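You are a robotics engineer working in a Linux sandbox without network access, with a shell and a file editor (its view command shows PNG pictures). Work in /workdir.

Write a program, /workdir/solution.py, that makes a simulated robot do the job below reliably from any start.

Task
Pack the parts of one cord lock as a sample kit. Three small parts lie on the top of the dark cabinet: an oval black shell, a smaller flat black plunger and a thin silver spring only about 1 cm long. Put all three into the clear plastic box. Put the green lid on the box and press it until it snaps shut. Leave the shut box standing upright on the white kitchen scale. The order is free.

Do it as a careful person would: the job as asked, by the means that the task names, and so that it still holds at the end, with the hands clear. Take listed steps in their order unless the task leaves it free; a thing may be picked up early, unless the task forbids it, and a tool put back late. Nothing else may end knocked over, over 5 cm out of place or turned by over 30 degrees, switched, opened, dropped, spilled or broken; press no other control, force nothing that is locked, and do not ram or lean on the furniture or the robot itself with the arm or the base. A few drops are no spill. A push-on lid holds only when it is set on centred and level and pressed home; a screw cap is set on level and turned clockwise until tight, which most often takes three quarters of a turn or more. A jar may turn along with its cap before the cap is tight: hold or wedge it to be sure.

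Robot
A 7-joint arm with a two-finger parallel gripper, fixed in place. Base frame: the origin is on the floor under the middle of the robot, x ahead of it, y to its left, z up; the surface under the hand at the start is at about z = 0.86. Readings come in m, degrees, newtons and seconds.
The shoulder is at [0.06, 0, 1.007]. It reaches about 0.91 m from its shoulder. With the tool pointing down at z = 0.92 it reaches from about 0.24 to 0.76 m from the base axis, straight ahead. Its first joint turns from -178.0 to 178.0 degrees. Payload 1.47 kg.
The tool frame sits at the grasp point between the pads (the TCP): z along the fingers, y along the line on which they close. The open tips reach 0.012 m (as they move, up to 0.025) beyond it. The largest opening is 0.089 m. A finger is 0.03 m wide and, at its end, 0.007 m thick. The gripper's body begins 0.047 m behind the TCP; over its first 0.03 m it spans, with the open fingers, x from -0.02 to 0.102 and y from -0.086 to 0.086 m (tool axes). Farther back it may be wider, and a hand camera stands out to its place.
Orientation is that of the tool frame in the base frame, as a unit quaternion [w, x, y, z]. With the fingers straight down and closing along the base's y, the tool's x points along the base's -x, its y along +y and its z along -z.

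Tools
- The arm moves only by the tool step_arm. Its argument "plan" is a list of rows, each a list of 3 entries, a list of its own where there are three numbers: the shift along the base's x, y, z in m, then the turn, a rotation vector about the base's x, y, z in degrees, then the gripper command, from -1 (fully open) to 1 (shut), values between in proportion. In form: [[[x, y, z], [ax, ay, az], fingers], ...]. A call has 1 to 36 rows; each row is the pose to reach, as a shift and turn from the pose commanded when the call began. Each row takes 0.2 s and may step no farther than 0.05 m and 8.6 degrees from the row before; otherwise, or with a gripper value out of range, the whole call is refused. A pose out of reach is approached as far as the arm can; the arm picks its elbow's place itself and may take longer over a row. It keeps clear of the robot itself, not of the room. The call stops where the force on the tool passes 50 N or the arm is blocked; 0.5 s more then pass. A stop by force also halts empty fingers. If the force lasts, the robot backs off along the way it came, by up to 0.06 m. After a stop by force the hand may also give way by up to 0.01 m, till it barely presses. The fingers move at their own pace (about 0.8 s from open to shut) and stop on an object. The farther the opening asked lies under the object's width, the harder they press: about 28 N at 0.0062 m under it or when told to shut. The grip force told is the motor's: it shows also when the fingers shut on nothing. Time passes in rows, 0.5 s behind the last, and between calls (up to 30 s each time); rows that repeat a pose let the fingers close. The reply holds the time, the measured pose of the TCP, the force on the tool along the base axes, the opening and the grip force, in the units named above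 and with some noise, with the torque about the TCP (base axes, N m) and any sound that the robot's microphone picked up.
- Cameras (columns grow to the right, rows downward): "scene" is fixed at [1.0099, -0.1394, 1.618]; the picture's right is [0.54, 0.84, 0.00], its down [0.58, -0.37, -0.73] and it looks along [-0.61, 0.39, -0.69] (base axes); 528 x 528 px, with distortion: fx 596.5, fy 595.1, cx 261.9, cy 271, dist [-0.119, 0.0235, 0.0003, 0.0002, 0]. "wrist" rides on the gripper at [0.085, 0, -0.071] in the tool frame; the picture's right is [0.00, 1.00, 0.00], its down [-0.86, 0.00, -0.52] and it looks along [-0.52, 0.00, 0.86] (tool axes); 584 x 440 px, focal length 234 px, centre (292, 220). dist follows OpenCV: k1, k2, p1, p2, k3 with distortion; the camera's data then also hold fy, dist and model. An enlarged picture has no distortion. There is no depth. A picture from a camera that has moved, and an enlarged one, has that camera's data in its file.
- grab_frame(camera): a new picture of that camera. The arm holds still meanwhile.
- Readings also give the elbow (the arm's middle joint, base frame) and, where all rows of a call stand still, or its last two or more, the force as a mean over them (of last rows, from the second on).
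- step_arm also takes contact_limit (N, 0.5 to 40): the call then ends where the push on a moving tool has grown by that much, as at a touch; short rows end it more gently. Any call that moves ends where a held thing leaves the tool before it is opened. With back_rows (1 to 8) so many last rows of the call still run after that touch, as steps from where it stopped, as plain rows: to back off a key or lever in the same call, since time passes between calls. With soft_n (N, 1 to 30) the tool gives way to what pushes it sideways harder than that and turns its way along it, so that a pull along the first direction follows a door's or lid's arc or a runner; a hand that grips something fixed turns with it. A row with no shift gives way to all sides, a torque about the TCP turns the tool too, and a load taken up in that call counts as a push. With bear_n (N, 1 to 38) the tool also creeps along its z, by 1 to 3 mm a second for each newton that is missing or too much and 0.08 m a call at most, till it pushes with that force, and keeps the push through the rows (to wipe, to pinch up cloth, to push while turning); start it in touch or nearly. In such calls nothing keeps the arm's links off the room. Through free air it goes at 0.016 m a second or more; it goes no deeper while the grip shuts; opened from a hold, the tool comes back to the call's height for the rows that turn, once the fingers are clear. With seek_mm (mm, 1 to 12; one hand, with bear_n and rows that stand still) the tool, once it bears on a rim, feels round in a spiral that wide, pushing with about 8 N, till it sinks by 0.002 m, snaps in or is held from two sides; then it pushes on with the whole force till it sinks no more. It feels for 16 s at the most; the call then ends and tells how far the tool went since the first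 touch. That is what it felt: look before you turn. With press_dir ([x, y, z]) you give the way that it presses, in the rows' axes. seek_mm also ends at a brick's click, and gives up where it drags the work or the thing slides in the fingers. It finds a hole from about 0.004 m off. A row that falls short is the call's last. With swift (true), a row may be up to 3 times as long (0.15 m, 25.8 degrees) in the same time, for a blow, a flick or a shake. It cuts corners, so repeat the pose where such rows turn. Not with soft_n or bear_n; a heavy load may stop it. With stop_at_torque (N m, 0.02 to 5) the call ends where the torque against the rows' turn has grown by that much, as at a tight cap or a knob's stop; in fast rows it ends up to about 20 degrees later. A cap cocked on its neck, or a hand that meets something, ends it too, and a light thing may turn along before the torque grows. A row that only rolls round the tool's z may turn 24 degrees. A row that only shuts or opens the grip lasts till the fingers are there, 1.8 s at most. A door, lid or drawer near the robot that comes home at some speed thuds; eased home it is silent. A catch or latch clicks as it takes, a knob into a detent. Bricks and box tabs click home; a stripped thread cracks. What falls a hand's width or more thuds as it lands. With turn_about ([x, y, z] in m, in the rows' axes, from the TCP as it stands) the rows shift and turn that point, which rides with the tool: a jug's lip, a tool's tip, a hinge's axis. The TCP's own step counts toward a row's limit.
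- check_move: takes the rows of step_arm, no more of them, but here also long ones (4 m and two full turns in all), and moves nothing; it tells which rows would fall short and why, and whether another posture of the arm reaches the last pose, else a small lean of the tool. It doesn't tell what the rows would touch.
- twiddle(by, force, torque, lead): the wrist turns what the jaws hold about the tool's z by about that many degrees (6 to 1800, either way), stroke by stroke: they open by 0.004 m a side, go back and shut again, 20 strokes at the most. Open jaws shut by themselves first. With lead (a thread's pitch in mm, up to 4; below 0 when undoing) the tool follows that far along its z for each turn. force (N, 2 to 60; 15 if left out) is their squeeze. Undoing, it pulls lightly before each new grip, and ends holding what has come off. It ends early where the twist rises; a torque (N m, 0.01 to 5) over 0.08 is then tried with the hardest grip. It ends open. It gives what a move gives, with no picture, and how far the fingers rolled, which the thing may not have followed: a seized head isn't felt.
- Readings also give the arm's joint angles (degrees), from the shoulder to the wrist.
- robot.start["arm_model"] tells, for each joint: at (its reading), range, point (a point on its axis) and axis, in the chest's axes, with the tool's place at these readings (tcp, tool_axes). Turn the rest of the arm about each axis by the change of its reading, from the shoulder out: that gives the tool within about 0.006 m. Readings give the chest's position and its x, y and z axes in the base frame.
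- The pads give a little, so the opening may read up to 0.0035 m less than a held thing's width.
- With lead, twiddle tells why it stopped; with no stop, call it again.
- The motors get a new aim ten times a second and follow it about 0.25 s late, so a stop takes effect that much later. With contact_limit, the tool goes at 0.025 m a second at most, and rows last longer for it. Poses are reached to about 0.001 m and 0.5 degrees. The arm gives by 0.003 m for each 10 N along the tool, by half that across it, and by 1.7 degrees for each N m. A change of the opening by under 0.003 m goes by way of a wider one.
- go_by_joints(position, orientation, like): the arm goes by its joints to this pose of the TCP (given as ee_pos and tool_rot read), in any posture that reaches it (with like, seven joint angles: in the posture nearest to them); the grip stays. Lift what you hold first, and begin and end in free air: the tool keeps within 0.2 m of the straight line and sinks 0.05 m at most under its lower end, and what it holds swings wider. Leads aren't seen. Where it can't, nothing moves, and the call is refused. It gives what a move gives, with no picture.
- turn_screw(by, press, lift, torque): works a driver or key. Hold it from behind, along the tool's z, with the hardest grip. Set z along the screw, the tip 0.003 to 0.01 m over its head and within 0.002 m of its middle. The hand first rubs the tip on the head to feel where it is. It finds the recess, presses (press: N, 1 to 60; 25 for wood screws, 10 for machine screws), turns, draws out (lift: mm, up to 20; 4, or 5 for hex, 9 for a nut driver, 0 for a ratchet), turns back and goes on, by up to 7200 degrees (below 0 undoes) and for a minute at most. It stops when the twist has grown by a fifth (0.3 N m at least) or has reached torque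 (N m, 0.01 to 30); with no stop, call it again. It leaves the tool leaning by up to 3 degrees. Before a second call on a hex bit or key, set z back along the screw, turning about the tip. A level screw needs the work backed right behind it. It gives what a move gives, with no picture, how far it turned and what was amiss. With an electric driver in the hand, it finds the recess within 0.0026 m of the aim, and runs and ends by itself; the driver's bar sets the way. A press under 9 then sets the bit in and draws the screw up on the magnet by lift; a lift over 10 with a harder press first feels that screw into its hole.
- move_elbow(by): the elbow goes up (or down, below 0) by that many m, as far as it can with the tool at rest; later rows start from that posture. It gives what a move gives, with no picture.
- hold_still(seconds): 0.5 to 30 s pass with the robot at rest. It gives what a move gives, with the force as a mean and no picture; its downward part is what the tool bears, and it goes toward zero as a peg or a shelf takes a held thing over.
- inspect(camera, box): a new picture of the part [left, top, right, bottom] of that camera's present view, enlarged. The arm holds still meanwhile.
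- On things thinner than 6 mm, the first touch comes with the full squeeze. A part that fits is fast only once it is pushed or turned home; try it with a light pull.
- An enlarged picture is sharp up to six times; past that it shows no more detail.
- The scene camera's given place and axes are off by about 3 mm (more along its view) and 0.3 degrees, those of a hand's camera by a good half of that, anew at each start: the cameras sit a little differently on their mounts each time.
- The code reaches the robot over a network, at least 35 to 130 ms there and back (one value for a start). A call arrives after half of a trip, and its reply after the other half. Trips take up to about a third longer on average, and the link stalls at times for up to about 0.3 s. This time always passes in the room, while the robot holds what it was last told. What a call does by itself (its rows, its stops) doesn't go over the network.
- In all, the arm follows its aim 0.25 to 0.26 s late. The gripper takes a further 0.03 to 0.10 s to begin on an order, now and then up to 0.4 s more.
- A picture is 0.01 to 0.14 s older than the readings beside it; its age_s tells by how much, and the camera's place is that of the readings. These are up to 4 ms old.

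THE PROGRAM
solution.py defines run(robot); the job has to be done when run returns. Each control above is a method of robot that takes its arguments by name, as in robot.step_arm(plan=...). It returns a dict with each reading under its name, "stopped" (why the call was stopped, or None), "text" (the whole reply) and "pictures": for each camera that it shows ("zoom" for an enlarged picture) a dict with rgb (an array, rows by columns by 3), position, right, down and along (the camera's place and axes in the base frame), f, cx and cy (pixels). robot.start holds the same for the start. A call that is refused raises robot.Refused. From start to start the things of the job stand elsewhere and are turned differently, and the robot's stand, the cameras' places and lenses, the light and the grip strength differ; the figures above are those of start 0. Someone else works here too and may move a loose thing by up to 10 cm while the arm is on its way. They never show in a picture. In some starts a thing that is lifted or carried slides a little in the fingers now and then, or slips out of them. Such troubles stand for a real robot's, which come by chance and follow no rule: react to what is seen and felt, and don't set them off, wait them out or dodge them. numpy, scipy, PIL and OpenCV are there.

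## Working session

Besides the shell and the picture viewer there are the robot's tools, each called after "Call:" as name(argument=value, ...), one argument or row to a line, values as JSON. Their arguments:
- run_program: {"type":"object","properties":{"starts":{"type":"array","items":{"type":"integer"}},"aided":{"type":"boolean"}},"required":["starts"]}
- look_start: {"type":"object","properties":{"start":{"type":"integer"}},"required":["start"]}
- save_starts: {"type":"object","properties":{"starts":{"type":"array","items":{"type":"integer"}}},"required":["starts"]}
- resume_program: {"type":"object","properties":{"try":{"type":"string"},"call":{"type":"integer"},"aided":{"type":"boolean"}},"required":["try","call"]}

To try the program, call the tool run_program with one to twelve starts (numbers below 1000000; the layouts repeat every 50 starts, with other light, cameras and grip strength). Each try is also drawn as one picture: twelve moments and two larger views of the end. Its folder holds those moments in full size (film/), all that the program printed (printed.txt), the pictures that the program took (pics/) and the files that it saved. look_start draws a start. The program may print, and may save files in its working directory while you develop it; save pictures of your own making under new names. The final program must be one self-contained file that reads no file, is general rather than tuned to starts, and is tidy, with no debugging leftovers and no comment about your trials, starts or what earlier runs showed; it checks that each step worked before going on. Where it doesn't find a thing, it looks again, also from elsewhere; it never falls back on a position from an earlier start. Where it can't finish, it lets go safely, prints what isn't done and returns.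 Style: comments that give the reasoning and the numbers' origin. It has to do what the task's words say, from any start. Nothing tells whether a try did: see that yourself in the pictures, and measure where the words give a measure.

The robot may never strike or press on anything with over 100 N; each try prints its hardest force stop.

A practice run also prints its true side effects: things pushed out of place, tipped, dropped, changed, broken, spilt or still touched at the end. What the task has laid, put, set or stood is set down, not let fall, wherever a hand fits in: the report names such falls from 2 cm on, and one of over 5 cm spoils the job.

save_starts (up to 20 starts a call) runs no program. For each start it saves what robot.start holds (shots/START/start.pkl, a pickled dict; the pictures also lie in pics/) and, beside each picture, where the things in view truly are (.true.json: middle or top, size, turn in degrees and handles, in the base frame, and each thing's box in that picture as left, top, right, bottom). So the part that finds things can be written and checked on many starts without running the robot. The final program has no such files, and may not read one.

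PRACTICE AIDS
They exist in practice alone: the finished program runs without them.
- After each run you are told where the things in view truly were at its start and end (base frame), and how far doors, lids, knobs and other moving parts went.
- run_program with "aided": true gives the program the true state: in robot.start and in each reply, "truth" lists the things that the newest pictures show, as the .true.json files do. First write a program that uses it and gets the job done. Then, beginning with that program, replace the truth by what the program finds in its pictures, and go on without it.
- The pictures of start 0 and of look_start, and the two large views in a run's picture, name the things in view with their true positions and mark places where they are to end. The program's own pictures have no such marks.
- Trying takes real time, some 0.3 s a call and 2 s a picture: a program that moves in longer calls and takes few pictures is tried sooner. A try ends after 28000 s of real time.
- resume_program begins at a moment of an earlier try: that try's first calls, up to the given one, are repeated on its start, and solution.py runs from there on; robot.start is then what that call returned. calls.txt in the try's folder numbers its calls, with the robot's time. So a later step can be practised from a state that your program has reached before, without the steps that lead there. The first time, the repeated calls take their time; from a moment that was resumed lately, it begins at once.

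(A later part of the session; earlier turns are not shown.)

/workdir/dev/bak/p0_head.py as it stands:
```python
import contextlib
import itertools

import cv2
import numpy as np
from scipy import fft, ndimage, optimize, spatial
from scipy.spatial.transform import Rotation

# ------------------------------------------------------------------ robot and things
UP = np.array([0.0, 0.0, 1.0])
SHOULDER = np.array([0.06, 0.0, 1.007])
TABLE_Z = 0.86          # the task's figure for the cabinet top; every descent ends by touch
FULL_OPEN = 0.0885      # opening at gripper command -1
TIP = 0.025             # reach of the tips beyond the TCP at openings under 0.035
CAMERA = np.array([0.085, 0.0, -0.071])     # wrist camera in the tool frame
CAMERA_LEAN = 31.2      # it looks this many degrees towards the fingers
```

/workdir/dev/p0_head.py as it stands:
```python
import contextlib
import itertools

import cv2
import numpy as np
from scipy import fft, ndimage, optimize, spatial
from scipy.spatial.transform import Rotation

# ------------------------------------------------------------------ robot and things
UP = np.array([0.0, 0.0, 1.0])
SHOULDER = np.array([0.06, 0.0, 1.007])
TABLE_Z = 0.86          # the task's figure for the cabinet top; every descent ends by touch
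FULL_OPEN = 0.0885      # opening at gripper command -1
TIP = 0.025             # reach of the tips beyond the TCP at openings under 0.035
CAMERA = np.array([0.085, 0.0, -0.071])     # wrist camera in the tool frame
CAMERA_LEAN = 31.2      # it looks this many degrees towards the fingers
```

```bash
cd /workdir/dev; ls; wc -l p*.py tail.py; cat build.sh ed.py sum.sh
```

```text
bak
build.sh
collect.py
data.py
e1.py
e10.py
e11.py
e12.py
e13.py
e14.py
e2.py
e3.py
e4.py
e5.py
e6.py
e7.py
e8.py
e9.py
ed.py
lib0.py
m.png
m2.png
mont.py
ortho0.py
p0_head.py
p1_geom.py
p2_vision.py
p3_parts.py
p4_arm.py
p5_room.py
p6_job.py
rough.py
s0.png
s1.png
sheet.py
sum.sh
t_box.py
t_box2.py
t_cab.py
t_cab2.py
t_cab3.py
t_cab4.py
t_cam.py
t_coil.py
t_far.py
t_hid.py
t_hue.py
t_in.py
t_in2.py
t_in3.py
t_in4.py
t_in5.py
t_meas.py
t_miss.py
t_out.py
t_part.py
t_reach.py
t_ref.py
t_s.py
t_sc.py
t_sc2.py
t_shape.py
tail.py
truth.py
w0.png
   16 p0_head.py
   98 p1_geom.py
  190 p2_vision.py
   62 p3_parts.py
  117 p4_arm.py
  270 p5_room.py
  391 p6_job.py
   80 tail.py
 1224 total
cd /workdir/dev; cat p0_head.py p1_geom.py p2_vision.py p3_parts.py p4_arm.py p5_room.py p6_job.py > ../solution.py
[ "$1" = final ] || cat tail.py $1 >> ../solution.py
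python -c "import ast;ast.parse(open('/workdir/solution.py').read())"
def sub(f,a,b):
    f='/workdir/dev/'+f
    s=open(f).read(); assert s.count(a)==1,(f,a,s.count(a)); open(f,'w').write(s.replace(a,b))
def between(f,a,b,new):
    f='/workdir/dev/'+f
    s=open(f).read(); i=s.index(a); j=s.index(b,i) if b else len(s); open(f,'w').write(s[:i]+new+s[j:])
# usage: sum.sh RUNPREFIX
for d in /workdir/runs/$1_start*; do echo "== $(basename $d) $(tail -2 $d/log.txt | tr '\n' ' ' | cut -c1-40)"; grep "MISHAP\|TRUTH\|Error" $d/log.txt | sed 's/the arm stopped in//; s/MISHAP//; s/  */ /g' | awk '{k=$0; sub(/^\[[^]]*\]/,"",k); if(k!=p) print; else n++; p=k} END{if(n) print "   (+" n " repeats)"}' | cut -c1-110 | head -${2:-6}; done
```

```bash
cd /workdir/dev; cat p0_head.py p1_geom.py p2_vision.py
```

```text
import contextlib
import itertools

import cv2
import numpy as np
from scipy import fft, ndimage, optimize, spatial
from scipy.spatial.transform import Rotation

# ------------------------------------------------------------------ robot and things
UP = np.array([0.0, 0.0, 1.0])
SHOULDER = np.array([0.06, 0.0, 1.007])
TABLE_Z = 0.86          # the task's figure for the cabinet top; every descent ends by touch
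FULL_OPEN = 0.0885      # opening at gripper command -1
TIP = 0.025             # reach of the tips beyond the TCP at openings under 0.035
CAMERA = np.array([0.085, 0.0, -0.071])     # wrist camera in the tool frame
CAMERA_LEAN = 31.2      # it looks this many degrees towards the fingers


class Mishap(Exception):
    """A step did not work; the job goes on from a fresh look."""


# ------------------------------------------------------------------ geometry
def wrap(angle, period=360.0):
    return (angle + period / 2) % period - period / 2


def unit(heading):
    return np.array([np.cos(np.radians(heading)), np.sin(np.radians(heading)), 0.0])


def heading_of(vector):
    return float(np.degrees(np.arctan2(vector[1], vector[0])))


def at_height(point, z):
    return np.array([point[0], point[1], z])


def flat_distance(a, b):
    return float(np.hypot(a[0] - b[0], a[1] - b[1]))


class Pose:
    """A tool pose. With the fingers down, heading is the way to the camera (the tool's x);
    pitch then swings the fingers towards the camera's side, roll towards the tool's y."""

    def __init__(self, p, heading, pitch=0.0, roll=0.0):
        self.p, self.heading, self.pitch, self.roll = np.array(p, float), heading, pitch, roll
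        down = np.column_stack([unit(heading), unit(heading - 90), -UP])
        self.R = down @ Rotation.from_euler("YX", [pitch, -roll], degrees=True).as_matrix()

    @staticmethod
    def from_reading(reply):
        w, x, y, z = reply["tool_rot"]
        matrix = np.diag([1, -1, -1]) @ Rotation.from_quat([x, y, z, w]).as_matrix()
        yaw, pitch, roll = Rotation.from_matrix(matrix).as_euler("ZYX", degrees=True)
        return Pose(reply["ee_pos"], -yaw, pitch, -roll)

    def at(self, p):
        return Pose(p, self.heading, self.pitch, self.roll)

    def shifted(self, shift):
        return self.at(self.p + shift)

    def blend(self, other, f):
        return Pose(self.p + f * (other.p - self.p), self.heading + f * (other.heading - self.heading),
                    self.pitch + f * (other.pitch - self.pitch), self.roll + f * (other.roll - self.roll))

    def turn_to(self, other):
        return Rotation.from_matrix(other.R @ self.R.T).as_rotvec(degrees=True)

    def world(self, points):
        return self.p + np.asarray(points) @ self.R.T

    def local(self, points):
        return (np.asarray(points) - self.p) @ self.R


class View:
    """One picture with its camera."""

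    def __init__(self, picture):
        self.rgb = np.ascontiguousarray(picture["rgb"])
        self.height, self.width = self.rgb.shape[:2]
        self.position = np.array(picture["position"], float)
        self.axes = np.array([picture["right"], picture["down"], picture["along"]], float)
        self.f, self.fy = picture["f"], picture.get("fy", picture["f"])
        self.cx, self.cy = picture["cx"], picture["cy"]
        self.dist = picture.get("dist")

    def project(self, points):
        """Pixel of each point; far outside the picture for points behind the camera."""
        q = (np.asarray(points) - self.position) @ self.axes.T
        depth = np.maximum(q[..., 2], 1e-3)
        x, y = q[..., 0] / depth, q[..., 1] / depth
        if self.dist is not None:
            k1, k2, p1, p2, k3 = self.dist
            r2 = np.minimum(x * x + y * y, 1.0)     # the polynomial folds back outside the field of view
            k = 1 + r2 * (k1 + r2 * (k2 + r2 * k3))
            x, y = (x * k + 2 * p1 * x * y + p2 * (r2 + 2 * x * x),
                    y * k + 2 * p2 * x * y + p1 * (r2 + 2 * y * y))
        return self.f * x + self.cx, self.fy * y + self.cy

    def sample(self, points, step=0.0):
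        """Colours at the points, smoothed for a grid of that step, and which points are in the picture."""
        u, v = self.project(points)
        rgb = self.rgb.astype("f4")
        pixels = step * self.f / np.linalg.norm(points.reshape(-1, 3).mean(axis=0) - self.position)
        if pixels > 1.2:
            rgb = cv2.GaussianBlur(rgb, (0, 0), 0.4 * pixels)
        flat = [np.clip(c, -9, 9999).reshape(len(c), -1).astype("f4") for c in (u, v)]
        colours = cv2.remap(rgb, *flat, cv2.INTER_LINEAR, borderMode=cv2.BORDER_REPLICATE)
        return colours.reshape(points.shape), (u > 0) & (u < self.width - 1) & (v > 0) & (v < self.height - 1)


class Plan:
    """A square of a level plane, redrawn from a picture as if seen from straight above.
    Columns run along the base's x, rows along its y."""

    def __init__(self, view, centre, half, step):
        self.view, self.centre, self.step = view, np.array(centre, float), step
        self.middle = int(half / step)
        rows, columns = np.mgrid[:2 * self.middle + 1, :2 * self.middle + 1]
        self.points = self.place(columns, rows)
        self.rgb, self.seen = view.sample(self.points, step)

    def place(self, column, row):
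        offset = np.stack([column - self.middle, row - self.middle, np.zeros_like(row)], axis=-1)
        return self.centre + offset * self.step


class Frame:
    """The top of a thing that lies level; its own x runs along its length."""

    def __init__(self, centre, heading, length=0.0, width=0.0):
        self.centre, self.heading, self.length, self.width = np.array(centre, float), heading, length, width
        self.along, self.across = unit(heading), unit(heading + 90)

    def world(self, x, y=0.0):
        return self.centre + np.multiply.outer(x, self.along) + np.multiply.outer(y, self.across)

    def local(self, points):
        offset = np.asarray(points) - self.centre
        return offset @ self.along, offset @ self.across

    def moved(self, centre, heading):
        return Frame(centre, heading, self.length, self.width)

    def covers(self, points, margin=0.0):
        x, y = self.local(points)
        return (abs(x) < self.length / 2 + margin) & (abs(y) < self.width / 2 + margin)


# ------------------------------------------------------------------ seeing the large things
def tones(rgb):
    """Log colours: their differences do not depend on exposure or colour cast. The offset tames dark grain."""
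    return np.log(rgb + 12.0)


def greenness(rgb):
    tone = tones(rgb)
    return tone[..., 1] - np.maximum(tone[..., 0], tone[..., 2])


def is_wood(rgb):
    """Dark and reddish. The pink floor is as red but far lighter, walls are grey, beige in shade is yellower."""
    red, green, blue = np.moveaxis(rgb, -1, 0)
    steps_down = -np.diff(tones(rgb))       # red to green, green to blue
    return ((red > 1.22 * green) & (red > 1.3 * blue) & (red > 22) & (red + green + blue < 250)
            & (steps_down[..., 0] > 1.1 * steps_down[..., 1]))


class Outline:
    """The top edge of a thing: a rounded rectangle, as points with outward normals (complex numbers)."""

    def __init__(self, name, length, width, corner, share, green=False):
        self.name, self.length, self.width, self.green = name, length, width, green
        self.share = share      # this much of it must fit in a close picture
        a, b = length / 2 - corner, width / 2 - corner
        hubs = [complex(a, b), complex(-a, b), complex(-a, -b), complex(a, -b)]
        points, normals = [], []
        for k, hub in enumerate(hubs):
            arc = np.exp(0.5j * np.pi * (k + np.linspace(0, 1, 8)))
            side = np.linspace(hub, hubs[(k + 1) % 4], int(abs(hub - hubs[(k + 1) % 4]) / 0.004))[1:-1]
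            points += [*(hub + corner * arc), *(side + corner * arc[-1])]
            normals += [*arc, *np.full(len(side), arc[-1])]
        self.points, self.normals = np.array(points), np.array(normals)

    def match(self, view, around, half, allowed=None):
        """Best place in a square of the plane through `around`, and the share of the outline that has
        an edge along it there. Edges count by direction alone, since the clear box is lighter than
        the wood but darker than the scale."""
        plan = Plan(view, around, half + self.length / 2, 0.0025)
        tone = cv2.GaussianBlur(tones(plan.rgb), (0, 0), 1.0)
        slope = np.gradient(tone, axis=1) + 1j * np.gradient(tone, axis=0)
        # Squaring drops the slope's sign; 0.025 a cell is steeper than wood grain, flatter than the box.
        field = (slope ** 2).sum(-1) / ((abs(slope) ** 2).sum(-1) + 0.025 ** 2)
        green = greenness(plan.rgb)
        field *= ndimage.binary_erosion(plan.seen & (self.green | (green < 0.2)), iterations=3)
        wanted = plan.seen if allowed is None else plan.seen & allowed(plan.points)
        if self is not SCALE:       # the lid may lie on the scale
            wanted = wanted & ((cv2.blur(green, (20, 20)) > 0.1) == self.green)
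        size = [fft.next_fast_len(len(field) + 60)] * 2      # padded, so that the outline cannot wrap round
        spectrum = fft.fft2(field.astype("c8"), size)
        best = 0.0, None
        for heading in range(0, 180, 3):
            turn = np.exp(1j * np.radians(heading))
            cells = np.round(self.points * turn / plan.step)
            kernel = np.zeros(size, "c8")
            kernel[cells.imag.astype(int), cells.real.astype(int)] = (self.normals * turn) ** 2 / len(cells)
            score = wanted * fft.ifft2(spectrum * fft.fft2(kernel).conj()).real[:len(field), :len(field)]
            row, column = np.unravel_index(score.argmax(), score.shape)
            if score[row, column] > best[0]:
                best = float(score[row, column]), Frame(plan.place(column, row), heading, self.length, self.width)
        return best

    def refine(self, view, frame):
        """Fit the outline to the outermost sharp edge near it. Its apparent size gives its height.
        Returns the share of points that fit within 1 mm, and the better frame."""
        points, normals = self.points, self.normals
        model = np.column_stack([normals.real, normals.imag, (normals / points).imag * abs(points) ** 2,
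                                 (normals * points.conj()).real])       # shift x, shift y, turn, growth
        share = 0.0
        for window in (0.006, 0.004, 0.002):
            offsets = np.arange(window, -window, -0.0002)
            strip = points[:, None, None] + normals[:, None, None] * (
                offsets[:, None] + 1j * np.linspace(-0.0015, 0.0015, 5))
            rgb, seen = view.sample(frame.world(strip.real, strip.imag))
            rgb = rgb.mean(axis=2)
            profile = np.clip(greenness(rgb), 0, 0.25)[..., None] if self.green else tones(rgb)
            slope = np.linalg.norm(ndimage.gaussian_filter1d(profile, 2.5, axis=1, order=1), axis=-1) / 0.2
            peaks = (slope == ndimage.maximum_filter1d(slope, 15, axis=1)) & (slope > 0.04)    # per mm
            peaks[:, [0, -1]] = False
            found = peaks.any(axis=1) & seen.all(axis=(1, 2)) & (self.green | (greenness(rgb).min(axis=1) < 0.2))
            if found.mean() < 0.25:
                return 0.0, frame
            edge = offsets[peaks.argmax(axis=1)][found]
            fit = optimize.least_squares(lambda q: model[found] @ q - edge, np.zeros(4), x_scale="jac",
                                         loss="cauchy", f_scale=0.0005)
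            share = np.sum(abs(fit.fun) < 0.001) / len(points)
            centre = view.position + (frame.world(*fit.x[:2]) - view.position) / (1 + fit.x[3])
            frame = frame.moved(centre, frame.heading + np.degrees(fit.x[2]))
        return share, frame


BOX = Outline("box", 0.162, 0.090, 0.025, 0.7)
LID = Outline("lid", 0.170, 0.098, 0.029, 0.6, green=True)
SCALE = Outline("scale", 0.220, 0.170, 0.018, 0.5)       # the box hides part of its edge


def largest_wood(views):
    """Points of the largest patch of wood at the cabinet's height, and those on its border."""
    plans = [Plan(view, at_height(SHOULDER, TABLE_Z), 1.2, 0.005) for view in views]
    wood = np.any([is_wood(plan.rgb) & plan.seen for plan in plans], axis=0)
    seen = ndimage.binary_erosion(np.any([plan.seen for plan in plans], axis=0), iterations=3)
    labels, _ = ndimage.label(ndimage.binary_opening(wood, iterations=4))
    patch = labels == np.bincount(labels[labels > 0], minlength=2)[1:].argmax() + 1
    return plans[0].points[patch], plans[0].points[patch & ~ndimage.binary_erosion(patch) & seen]


def find_cabinet(view):
    """The cabinet's top, with `across` pointing at the wall behind it. Its front and back edges are
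    the best pair of straight parallel borders of the wood that lie 0.45 to 0.6 m apart. None if there is none."""
    points, border = largest_wood([view])
    best = 30 * 30, None        # each at least 30 cells long
    for heading in np.arange(0, 180, 0.5):
        counts = np.bincount(((border @ unit(heading + 90) + 2) / 0.005).astype(int), minlength=800)
        counts = np.convolve(counts, [0.5, 1, 0.5], "same")
        for depth in range(90, 121):
            pairs = counts[:-depth] * counts[depth:]
            if pairs.max() > best[0]:
                best = pairs.max(), (heading, (pairs.argmax() + depth / 2 + 0.5) * 0.005 - 2, depth * 0.005)
    if best[1] is None:
        return None
    heading, middle, depth = best[1]
    along = points @ unit(heading)
    centre = unit(heading) * (along.min() + along.max()) / 2 + unit(heading + 90) * middle + UP * TABLE_Z
    away = unit(heading + 90) @ (centre - SHOULDER) > 0
    return Frame(centre, heading if away else heading + 180, np.ptp(along), depth)


def chart(cabinet, overviews, scene, things):
    """The cabinet with its ends measured, and the points of its top where something unknown stands:
    no picture shows wood there. Glare, and the stretched image of a tall thing, lie elsewhere in each."""
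    depth = cabinet.width / 2 - 0.012
    x, y = np.meshgrid(np.arange(-180, 180) * 0.005, np.arange(-depth, depth, 0.005))
    points = cabinet.world(x, y)
    wood, sure, shown = np.zeros((3, *x.shape), bool)
    for view in [*overviews, scene]:
        rgb, seen = view.sample(points, 0.005)
        wood |= seen & is_wood(rgb)
        if view is not scene:
            seen &= view.project(points)[1] < 255       # the open fingers begin at this row
            sure |= seen & is_wood(rgb)
            shown |= seen
    for thing in things:
        shown &= ~thing.covers(points, 0.01)
    # The top goes on while most of what is shown is wood; where nothing is, the first estimate decides.
    gain = np.cumsum((shown * (sure - 0.45)).sum(axis=0) + np.sign(cabinet.length / 2 - abs(x[0])))
    left, right = x[0, gain[:180].argmin()], x[0, 180 + gain[180:].argmax()]
    cabinet = Frame(cabinet.world((left + right) / 2), cabinet.heading, right - left, cabinet.width)
    covered = shown & ~wood & cabinet.covers(points, -0.01)
    return cabinet, points[ndimage.binary_opening(covered, np.ones((6, 6)))]       # 30 mm: larger than the parts
```

```bash
cd /workdir/dev; cat p3_parts.py p4_arm.py
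```

```text
# ------------------------------------------------------------------ seeing the small parts
PARTS = ("spring", "shell", "plunger")


class Part(Frame):
    def __init__(self, centre, heading, length, width):
        super().__init__(centre, heading, length, width)
        # Shell 22 x 15 mm, plunger 16 x 12 mm, spring 12 x 3 mm; blur adds about 1 mm.
        self.kind = "shell" if length > 0.0205 else "plunger" if width > 0.0062 else "spring"


def find_parts(view, around, half, on_wood):
    """Small sharp things on a plain ground in the plane through `around`. All three are greyer
    than the wood, which their shadows are not; on a light ground the black ones are far darker."""
    plan = Plan(view, around, half, 0.0005)
    tone = cv2.GaussianBlur(tones(plan.rgb), (0, 0), 1.0)
    light, red = tone.mean(axis=-1), cv2.GaussianBlur(tone[..., 0] - tone[..., 2], (0, 0), 0.7)
    sharpness = np.hypot(*np.gradient(light)) / 0.5     # per mm: 0.02 on wood, over 0.2 on a part

    def ground(channel):        # the median over 40 mm, twice the largest part
        coarse = cv2.resize(channel, None, fx=0.2, fy=0.2, interpolation=cv2.INTER_AREA)
        return cv2.resize(ndimage.median_filter(coarse, 17), channel.shape[::-1])

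    contrast = ground(red) - red
    if not on_wood:
        dark = ground(light) - light
        gleam = ndimage.maximum_filter(-dark, 5) > 0.2      # the plastic's highlights are as grey, but light
        contrast = np.maximum(0.35 * dark, 2 * contrast * ~gleam)
    # Cutting at half the local peak keeps grey streaks of the grain from joining a part.
    odd = contrast > np.clip(0.5 * ndimage.maximum_filter(contrast, 41), 0.1, 0.17)
    odd = ndimage.binary_fill_holes(ndimage.binary_closing(odd, iterations=2))
    labels, _ = ndimage.label(ndimage.binary_opening(odd))
    parts = []
    for label, (rows, columns) in enumerate(ndimage.find_objects(labels), 1):
        if min(rows.start, columns.start) < 14:
            continue
        window = np.s_[rows.start - 14:rows.stop + 14, columns.start - 14:columns.stop + 14]
        blob = labels[window] == label
        if not 60 < blob.sum() < 1700 or not plan.seen[window].all():       # 15 to 425 square mm
            continue
        distance = ndimage.distance_transform_edt(~blob)
        ring = (distance > 3) & (distance < 14)
        ring_red, ring_light = red[window][ring], light[window][ring]
        mixed = (abs(ring_red - np.median(ring_red)) > 0.13) | (abs(ring_light - np.median(ring_light)) > 0.6)
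        if mixed.mean() > 0.25 or np.percentile(sharpness[window][blob], 85) < (0.1 if on_wood else 0.04):
            continue        # a corner of something large, or a soft stain
        cells = np.argwhere(blob)[:, ::-1]
        axes = np.linalg.eigh(np.cov(cells.T))[1]
        width, length = (np.ptp(cells @ axes, axis=0) + 1) * plan.step
        if 0.008 < length < 0.028 and width < 0.021:
            column, row = cells.mean(axis=0) + (columns.start - 14, rows.start - 14)
            parts.append(Part(plan.place(column, row), heading_of(axes[:, 1]), length, width))
    return parts


def has_coils(view, part):
    """In a close picture the brightness along a spring ripples by 10 %, along a gleaming edge by 1 %."""
    x, y = np.meshgrid(np.arange(-0.005, 0.005, 0.0002), np.arange(-0.001, 0.0011, 0.0002))
    line = tones(view.sample(part.world(x, y))[0]).mean(axis=(0, 2))
    return np.std(ndimage.gaussian_filter1d(line, 0.8) - ndimage.gaussian_filter1d(line, 4)) > 0.035


# ------------------------------------------------------------------ the arm
def azimuth(point):
    return heading_of(point - SHOULDER)


def facing(heading, point):
    """The same heading, counted from straight outwards, so that turns never cross the wrist's stop."""
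    return azimuth(point) + wrap(heading - azimuth(point))


def in_reach(pose):
    """By the arm model, the wrist's hinge lies 0.247 m behind the TCP and 0.076 m off the tool's axis,
    and the arm spans 0.649 m to it; 0.01 m stays in hand. Nearer than 0.19 m the arm meets itself."""
    offset = pose.world([0, 0, -0.247]) - SHOULDER
    along = offset @ pose.R[:, 2]
    aside = np.sqrt(max(offset @ offset - along ** 2, 0.0))
    return np.hypot(along, aside - 0.076) < 0.639 and np.hypot(*offset[:2]) > 0.19


def hull(opening):
    """Points on the hand in the tool frame, as slices from the fingertips up to the wrist."""
    half = opening / 2
    slices = [(-0.015, 0.015, half + 0.007, TIP), (-0.016, 0.016, half + 0.016, TIP - 0.018),
              (-0.018, 0.018, half + 0.035, TIP - 0.058), (-0.02, 0.112, 0.086, -0.047),
              (-0.07, 0.112, 0.086, -0.1), (-0.055, 0.055, 0.055, -0.3)]
    return np.array([(x, y, z) for back, front, side, z in slices
                     for x in np.linspace(back, front, 5) for y in np.linspace(-side, side, 7)])


def steps(start, poses, stride, turn=8.0):
    """Rows from start through the poses, none longer than stride metres or turn degrees."""
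    rows = []
    for pose in poses:
        angle = abs(pose.heading - start.heading) + np.hypot(pose.pitch - start.pitch, pose.roll - start.roll)
        count = int(max(np.linalg.norm(pose.p - start.p) / stride, angle / turn) - 1e-6) + 1
        rows += [start.blend(pose, (k + 1) / count) for k in range(count)]
        start = pose
    return rows


class Arm:
    """`pose` is the pose last commanded, from which all rows count; `measured` lies within 1.5 mm of it."""

    def __init__(self, robot):
        self.robot = robot
        self.opening = FULL_OPEN        # as commanded; `width` is what the fingers read
        self.snapped = False
        self.read(robot.start)
        self.pose = self.measured

    def read(self, reply):
        pose = Pose.from_reading(reply)
        middle = azimuth(pose.p) - reply["joint angles"][6]     # tells which way the wrist is wound
        self.measured = Pose(pose.p, middle + wrap(pose.heading - middle), pose.pitch, pose.roll)
        self.width = reply["grip_width"]
        self.snapped |= "snap" in str(reply.get("heard"))

    def run(self, rows, **options):
        """Follow the rows. True if they ended at a touch; any other stop is a mishap."""
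        fingers = float(np.clip(1 - 2 * self.opening / FULL_OPEN, -1, 1))
        size = 36 if abs(rows[-1].heading - self.pose.heading) < 120 else 20    # under half a turn a call
        for first in range(0, len(rows), size):
            part, start = rows[first:first + size], self.pose
            plan = [[(row.p - start.p).tolist(), start.turn_to(row).tolist(), fingers] for row in part]
            try:
                reply = self.robot.step_arm(plan=plan, **options)
            except self.robot.Refused as refusal:
                raise Mishap(f"a move was refused ({refusal})") from refusal
            self.read(reply)
            self.pose, stopped = part[-1], reply["stopped"]
            if stopped and "as much as was asked" in stopped:       # the command stays on the rows' line
                self.pose = min(steps(start, part, 0.0002), key=lambda row: np.linalg.norm(row.p - self.measured.p))
                return True
            if stopped:
                self.pose = self.measured
                raise Mishap(f"the arm {stopped.split(';')[0]}")
        # Small errors are mostly the joints' sticking and differ with each move; large ones are real.
        error = self.measured.p - self.pose.p
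        if np.linalg.norm(error) > 0.004 or np.linalg.norm(self.pose.turn_to(self.measured)) > 1.5:
            self.pose = self.measured
        else:
            self.pose = self.pose.shifted(0.2 * error)
        return False

    def move(self, poses, stride=0.04):
        rows = steps(self.pose, poses, stride)
        self.run(rows + rows[-1:] * 2)

    def rise(self, height):
        self.move([self.pose.shifted(UP * height)], 0.01)

    def grip(self, opening):
        self.opening = opening
        self.run([self.pose] * 3)

    def feel(self, goal, slow=0.008, beyond=0.005, force=1.5):
        """Go down to the goal until something is touched: at 25 mm/s, and from `slow` above it at 5 mm/s,
        at which the arm's lag of 0.25 s adds only about 2 N. Returns how far above the goal that was."""
        near = goal.shifted(UP * min(slow, self.pose.p[2] - goal.p[2]))
        rows = steps(self.pose, [near], 0.005) + steps(near, [goal.shifted(-UP * beyond)], 0.001)
        return self.measured.p[2] - goal.p[2] if self.run(rows, contact_limit=force) else -np.inf

    def picture(self):
        return View(self.robot.grab_frame(camera="wrist")["pictures"]["wrist"])

    def close_up(self, point, radius):
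        """Enlarged picture of a level patch, kept above row 238, where the fingertips come in."""
        x, y, z = (self.pose.local([point + radius * unit(h) for h in range(0, 360, 30)]) - CAMERA).T
        sine, cosine = np.sin(np.radians(CAMERA_LEAN)), np.cos(np.radians(CAMERA_LEAN))
        pixels = (292, 220) + 234 * (np.array([y, -x * cosine - z * sine]) / (z * cosine - x * sine)).T
        shape = np.array([584 / 440, 1])
        half = shape * np.clip(max(np.ptp(pixels, axis=0) / 2 / shape), 37, 118)     # 37: six times enlarged
        middle = np.clip((pixels.min(axis=0) + pixels.max(axis=0)) / 2, half, (584, 238) - half)
        box = [int(edge) for edge in (*(middle - half), *(middle + half))]
        return View(self.robot.inspect(camera="wrist", box=box)["pictures"]["zoom"])
```

```bash
cd /workdir/dev; cat p5_room.py
```

```text
# ------------------------------------------------------------------ moving and looking in the room
SCALE_Z = TABLE_Z + 0.018       # top of the scale
CLUTTER_HEIGHT = 0.28            # other things are taken to be as tall as a large flask
BOX_RIM = 0.060                 # the box's outline above its foot
BOX_FLOOR = 0.003
LID_RIM = 0.024                 # the lid's outline above the feet of its two tabs
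LID_SEAT = 0.0065               # and above the box's outline when it is on
HEIGHTS = {"scale": [SCALE_Z], "box": [TABLE_Z + BOX_RIM, SCALE_Z + BOX_RIM],
           "lid": [TABLE_Z + LID_RIM, TABLE_Z + BOX_RIM + LID_SEAT, SCALE_Z + BOX_RIM + LID_SEAT]}


class Room:
    """What is known of the cabinet and the things on it, and how the hand gets about among them."""

    def __init__(self, arm):
        self.arm = arm
        self.cabinet = None
        self.things = {}                # name: where it was last seen
        self.clutter = np.zeros((0, 3))     # points under whatever else stands on the cabinet
        self.no_parts = []              # spots that looked like a part from afar but were none
        self.held = None                # name of what the hand carries, that thing and the hand at the pick
        self.load = np.zeros((0, 3))    # its corners in the tool frame

    def take(self, name, pose, corners):
        self.held, self.load = (name, self.things.pop(name), pose), pose.local(corners)

    def carried(self):
        """Where the held thing is if it has kept its place in the fingers."""
        _, thing, pick = self.held
        pose = self.arm.measured
        return thing.moved(pose.world(pick.local(thing.centre)), thing.heading + pose.heading - pick.heading)

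    def leave(self):
        if self.held is not None:
            self.things[self.held[0]] = self.carried()
        self.held, self.load = None, np.zeros((0, 3))

    def past_wall(self, points):
        if self.cabinet is None:
            return -np.inf
        return self.cabinet.local(points)[1].max() - self.cabinet.width / 2

    def near_clutter(self, points, margin):
        if not len(self.clutter):
            return np.zeros(len(points), bool)
        return spatial.distance.cdist(points[:, :2], self.clutter[::3, :2]).min(axis=1) < margin

    def headroom(self, points, margin, ignore=()):
        """Least height of the points over the cabinet and the things on it, widened by the margin."""
        ground = TABLE_Z + CLUTTER_HEIGHT * self.near_clutter(points, min(margin, 0.025))
        for name, thing in self.things.items():
            if name not in ignore:      # tops lie up to 4 mm above the outlines
                ground = np.maximum(ground, thing.covers(points, margin) * (thing.centre[2] + 0.004))
        return (points[:, 2] - ground).min()

    def allows(self, pose, opening=0.04):
        """In reach, with the wrist well off its stop (175 degrees) and the hand off the wall and the clutter."""
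        if not in_reach(pose) or abs(pose.heading - azimuth(pose.p)) > 140:
            return False
        points = pose.world(hull(opening))
        low = points[points[:, 2] < TABLE_Z + CLUTTER_HEIGHT + 0.015]
        return self.past_wall(points) < -0.005 and not self.near_clutter(low, 0.025).any()

    def travel(self, goal):
        """Go to the goal no higher than need be, so that nothing can fall far: 15 mm over whatever
        comes within 35 mm, which covers the corners that the arm cuts. Loads go at 0.1 m/s."""
        arm = self.arm
        shape = np.vstack([hull(max(arm.width, arm.opening)), self.load])
        stride = 0.02 if len(self.load) else 0.035
        path = []
        for pose in [arm.pose] + steps(arm.pose, [goal], stride):
            pose = pose.shifted(UP * max(0.015 - self.headroom(pose.world(shape), 0.035), 0.0))
            if self.cabinet is not None:
                pose = pose.shifted(-self.cabinet.across * max(self.past_wall(pose.world(shape)) + 0.005, 0.0))
            for _ in range(30):
                if in_reach(pose):
                    break
                pose = pose.shifted(unit(azimuth(pose.p)) * np.copysign(0.004, 0.4 - flat_distance(pose.p, SHOULDER)))
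            path.append(pose)
        z = np.array([pose.p[2] for pose in path])
        z = np.minimum(np.maximum.accumulate(z), np.maximum.accumulate(z[::-1])[::-1])      # no dips
        arm.move([pose.at(at_height(pose.p, h)) for pose, h in zip(path, z)] + [goal], 0.045)

    def viewpoint(self, point, distance, heading=None):
        """A pose with the camera as straight above the point as may be. A pitch of 12 degrees puts
        the point in the middle of the part of the picture that the fingers leave free."""
        outward = azimuth(point)
        wanted = outward if heading is None else heading
        options = itertools.product(np.arange(-0.2, 0.6, 0.01), (0, 0.06, 0.12),
                                    {wanted, (wanted + outward) / 2, outward, outward - 45, outward + 45})
        for back, higher, heading in sorted(options, key=lambda o: abs(o[0]) + 1.5 * o[1] + 0.004 * abs(o[2] - wanted)):
            pitch, roll, _ = np.degrees(np.arctan2(back * unit(heading - outward), distance + higher))
            pose = Pose(point + UP * (distance + higher) - unit(outward) * back, heading, 12 + pitch, roll)
            pose = pose.shifted(-pose.R @ CAMERA)
            if self.allows(pose, FULL_OPEN):
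                return pose
        raise Mishap("there is no place to look from")

    def look(self, point, distance, radius, heading=None):
        self.travel(self.viewpoint(point, distance, heading))
        return self.arm.close_up(point, radius)

    def overview(self, direction, radius):
        """A wide picture from 0.5 m above the cabinet, with the camera looking straight down."""
        self.arm.opening = FULL_OPEN
        pose = Pose(at_height(SHOULDER, TABLE_Z + 0.5) + radius * unit(direction), direction, CAMERA_LEAN)
        self.travel(pose.shifted(-pose.R @ CAMERA))
        return self.arm.picture()

    def survey(self):
        """Find the cabinet, starting towards the wood in the first pictures, then note the large things."""
        wood, _ = largest_wood([View(picture) for picture in self.arm.robot.start["pictures"].values()])
        wood = wood[np.linalg.norm(wood - SHOULDER, axis=1) < 0.85]
        direction = azimuth(wood.mean(axis=0)) if len(wood) else 0.0
        for turn in (0, 25, -25, 60, -60, 100, -100):
            view = self.overview(direction + turn, 0.47)
            self.cabinet = find_cabinet(view)
            if self.cabinet is not None:
                break
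        else:
            raise Mishap("the cabinet was not found")
        for outline in (SCALE, LID, BOX):
            self.spot(outline, view)
        views = [view] + [self.overview_of(share * self.cabinet.length) for share in (0.33, -0.25)]
        scene = View(self.arm.robot.start["pictures"]["scene"])
        self.cabinet, self.clutter = chart(self.cabinet, views, scene, self.things.values())
        for thing in self.things.values():
            self.explain(thing)

    def overview_of(self, along):
        middle = self.cabinet.world(along)
        return self.overview(azimuth(middle), np.clip(flat_distance(middle, SHOULDER), 0.42, 0.52))

    def explain(self, thing):
        """What lies under a known thing, or is hidden by it, is no clutter."""
        self.clutter = self.clutter[~thing.covers(self.clutter, 0.045)]

    def may_be(self, outline, points):
        """Whether the thing's outline could be centred there: it is as high as what it stands on makes it."""
        free = self.cabinet.covers(points, 0.02)
        if outline is not SCALE and "scale" in self.things:
            z = points[0, 0, 2]
            if z > TABLE_Z + BOX_RIM + 0.012:
                free &= self.things["scale"].covers(points, 0.06)
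            elif z > TABLE_Z + BOX_RIM - 0.012:
                free &= ~self.things["scale"].covers(points)
        return free

    def spot(self, outline, view, not_at=()):
        """Note the likeliest place of a large thing in a wide picture."""
        def allowed(points):
            free = self.may_be(outline, points)
            for place in not_at:
                free &= np.linalg.norm(points - at_height(place, points[0, 0, 2]), axis=-1) > 0.04
            return free

        found = [outline.match(view, at_height(self.cabinet.centre, z), self.cabinet.length / 2, allowed)
                 for z in HEIGHTS[outline.name]]
        score, frame = max(found, key=lambda pair: pair[0])
        if score > 0.45:
            self.things[outline.name] = frame

    def measure(self, outline, view, near):
        """The thing in a close picture, up to 0.12 m from `near`, and whether its outline fits well."""
        heights, fits = np.array(HEIGHTS[outline.name]), []
        for z in heights:
            score, frame = outline.match(view, at_height(near, z), 0.12, lambda points: self.may_be(outline, points))
            if score > 0.4:
                fits.append((*outline.refine(view, frame), frame))
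        if not fits:
            return None, False
        share, fitted, frame = max(fits, key=lambda fit: fit[0])
        z = heights[abs(heights - fitted.centre[2]).argmin()]
        if share < outline.share or abs(z - fitted.centre[2]) > 0.025:
            return frame, False
        if abs(z - fitted.centre[2]) > 0.008 and outline is not SCALE:
            return fitted, True         # it leans on something
        ray = fitted.centre - view.position
        return fitted.moved(view.position + ray * (z - view.position[2]) / ray[2], fitted.heading), True

    def locate(self, outline, distance=0.3, heading=None):
        """Look closely where the thing was last seen and follow it if it has been moved;
        failing that, look over the whole cabinet from several places. Returns it and its picture."""
        tried = []
        for shift in (0.0, -0.25, 0.25, 0.0, None):
            for _ in range(3 * (outline.name in self.things)):
                last = self.things[outline.name]
                view = self.look(last.centre, distance, outline.length / 2 + 0.05, heading)
                frame, good = self.measure(outline, view, last.centre)
                moved = frame is not None and flat_distance(frame.centre, last.centre) > 0.03
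                if good or moved:
                    self.things[outline.name] = frame
                if good and not moved:
                    self.explain(frame)
                    return frame, view
                if not moved:
                    tried.append(last.centre)
                    break
            if shift is not None:
                self.spot(outline, self.overview_of(shift), tried[1:])
        raise Mishap(f"the {outline.name} was not found")

    def check_unmoved(self, outline, view):
        """Things can be moved while the arm is on its way, so they are checked at the last moment.
        The hand or the box hides up to half of the outline then."""
        last = self.things[outline.name]
        if outline.refine(view, last)[0] < 0.5:
            score, frame = outline.match(view, last.centre, 0.11, lambda points: self.may_be(outline, points))
            if score > 0.4 and (flat_distance(frame.centre, last.centre) > 0.012
                                or abs(wrap(frame.heading - last.heading, 180)) > 8):
                self.things[outline.name] = frame
                raise Mishap(f"the {outline.name} has been moved")

    def on_wood(self, points, view):
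        """Which points of the cabinet's top the picture shows bare, with 4 mm to spare."""
        bare = self.cabinet.covers(points, -0.005)
        for name in HEIGHTS.keys() & self.things.keys():
            thing = self.things[name]
            for z in np.linspace(TABLE_Z, thing.centre[2], 3):
                ray = points - view.position
                bare &= ~thing.covers(view.position + ray * (z - view.position[2]) / ray[..., 2:], 0.004)
        return bare

    def parts_on_cabinet(self, view, around, half):
        parts = find_parts(view, at_height(around, TABLE_Z + 0.003), half, on_wood=True)
        return [part for part in parts
                if self.on_wood(part.centre, view) and not self.near_clutter(part.centre[None], 0.03)[0]]

    def locate_part(self, kind):
        """Look closely where the part was last seen; else go over the cabinet patch by patch, nearest first,
        and then once more from lower down. Other parts are noted on the way. None if it is nowhere."""
        last = self.things.get(kind)
        origin = at_height(SHOULDER, TABLE_Z) if last is None else last.centre
        x, y = np.meshgrid(np.arange(-0.5, 0.51, 0.02) * self.cabinet.length,
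                           np.arange(-0.5, 0.51, 0.04) * self.cabinet.width)
        spots = self.cabinet.world(x.ravel(), y.ravel())
        spots = spots[(np.linalg.norm(spots - SHOULDER, axis=1) < 0.86) & ~self.near_clutter(spots, 0.08)]
        for distance, radius in ((0.42, 0.14), (0.32, 0.1)):
            left = spots
            while True:
                part = self.confirm_part(kind)
                if part is not None:
                    return part
                if len(left) < 4:
                    break
                nearest = left[np.linalg.norm(left - origin, axis=1).argmin()]
                middle = left[np.linalg.norm(left - nearest, axis=1) < 1.1 * radius].mean(axis=0)
                view = self.look(middle, distance, radius)
                for part in self.parts_on_cabinet(view, middle, 1.8 * radius):
                    if all(flat_distance(part.centre, spot) > 0.012 for spot in self.no_parts):
                        self.things[part.kind] = part
                u, v = view.project(left)       # a part is only found whole, so 40 pixels of border don't count
                seen = (abs(u - view.width / 2) < view.width / 2 - 40) & (abs(v - view.height / 2) < view.height / 2 - 40)
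                left = left[~seen & (np.linalg.norm(left - nearest, axis=1) > 0.03)]
        return None

    def confirm_part(self, kind):
        last = self.things.pop(kind, None)
        if last is None:
            return None
        view = self.look(at_height(last.centre, TABLE_Z), 0.2, 0.05)
        for part in sorted(self.parts_on_cabinet(view, last.centre, 0.08),
                           key=lambda part: -flat_distance(part.centre, last.centre)):
            if part.kind != "spring" or has_coils(view, part):
                self.things[part.kind] = part
            else:
                self.no_parts.append(part.centre)
        return self.things.get(kind)
```

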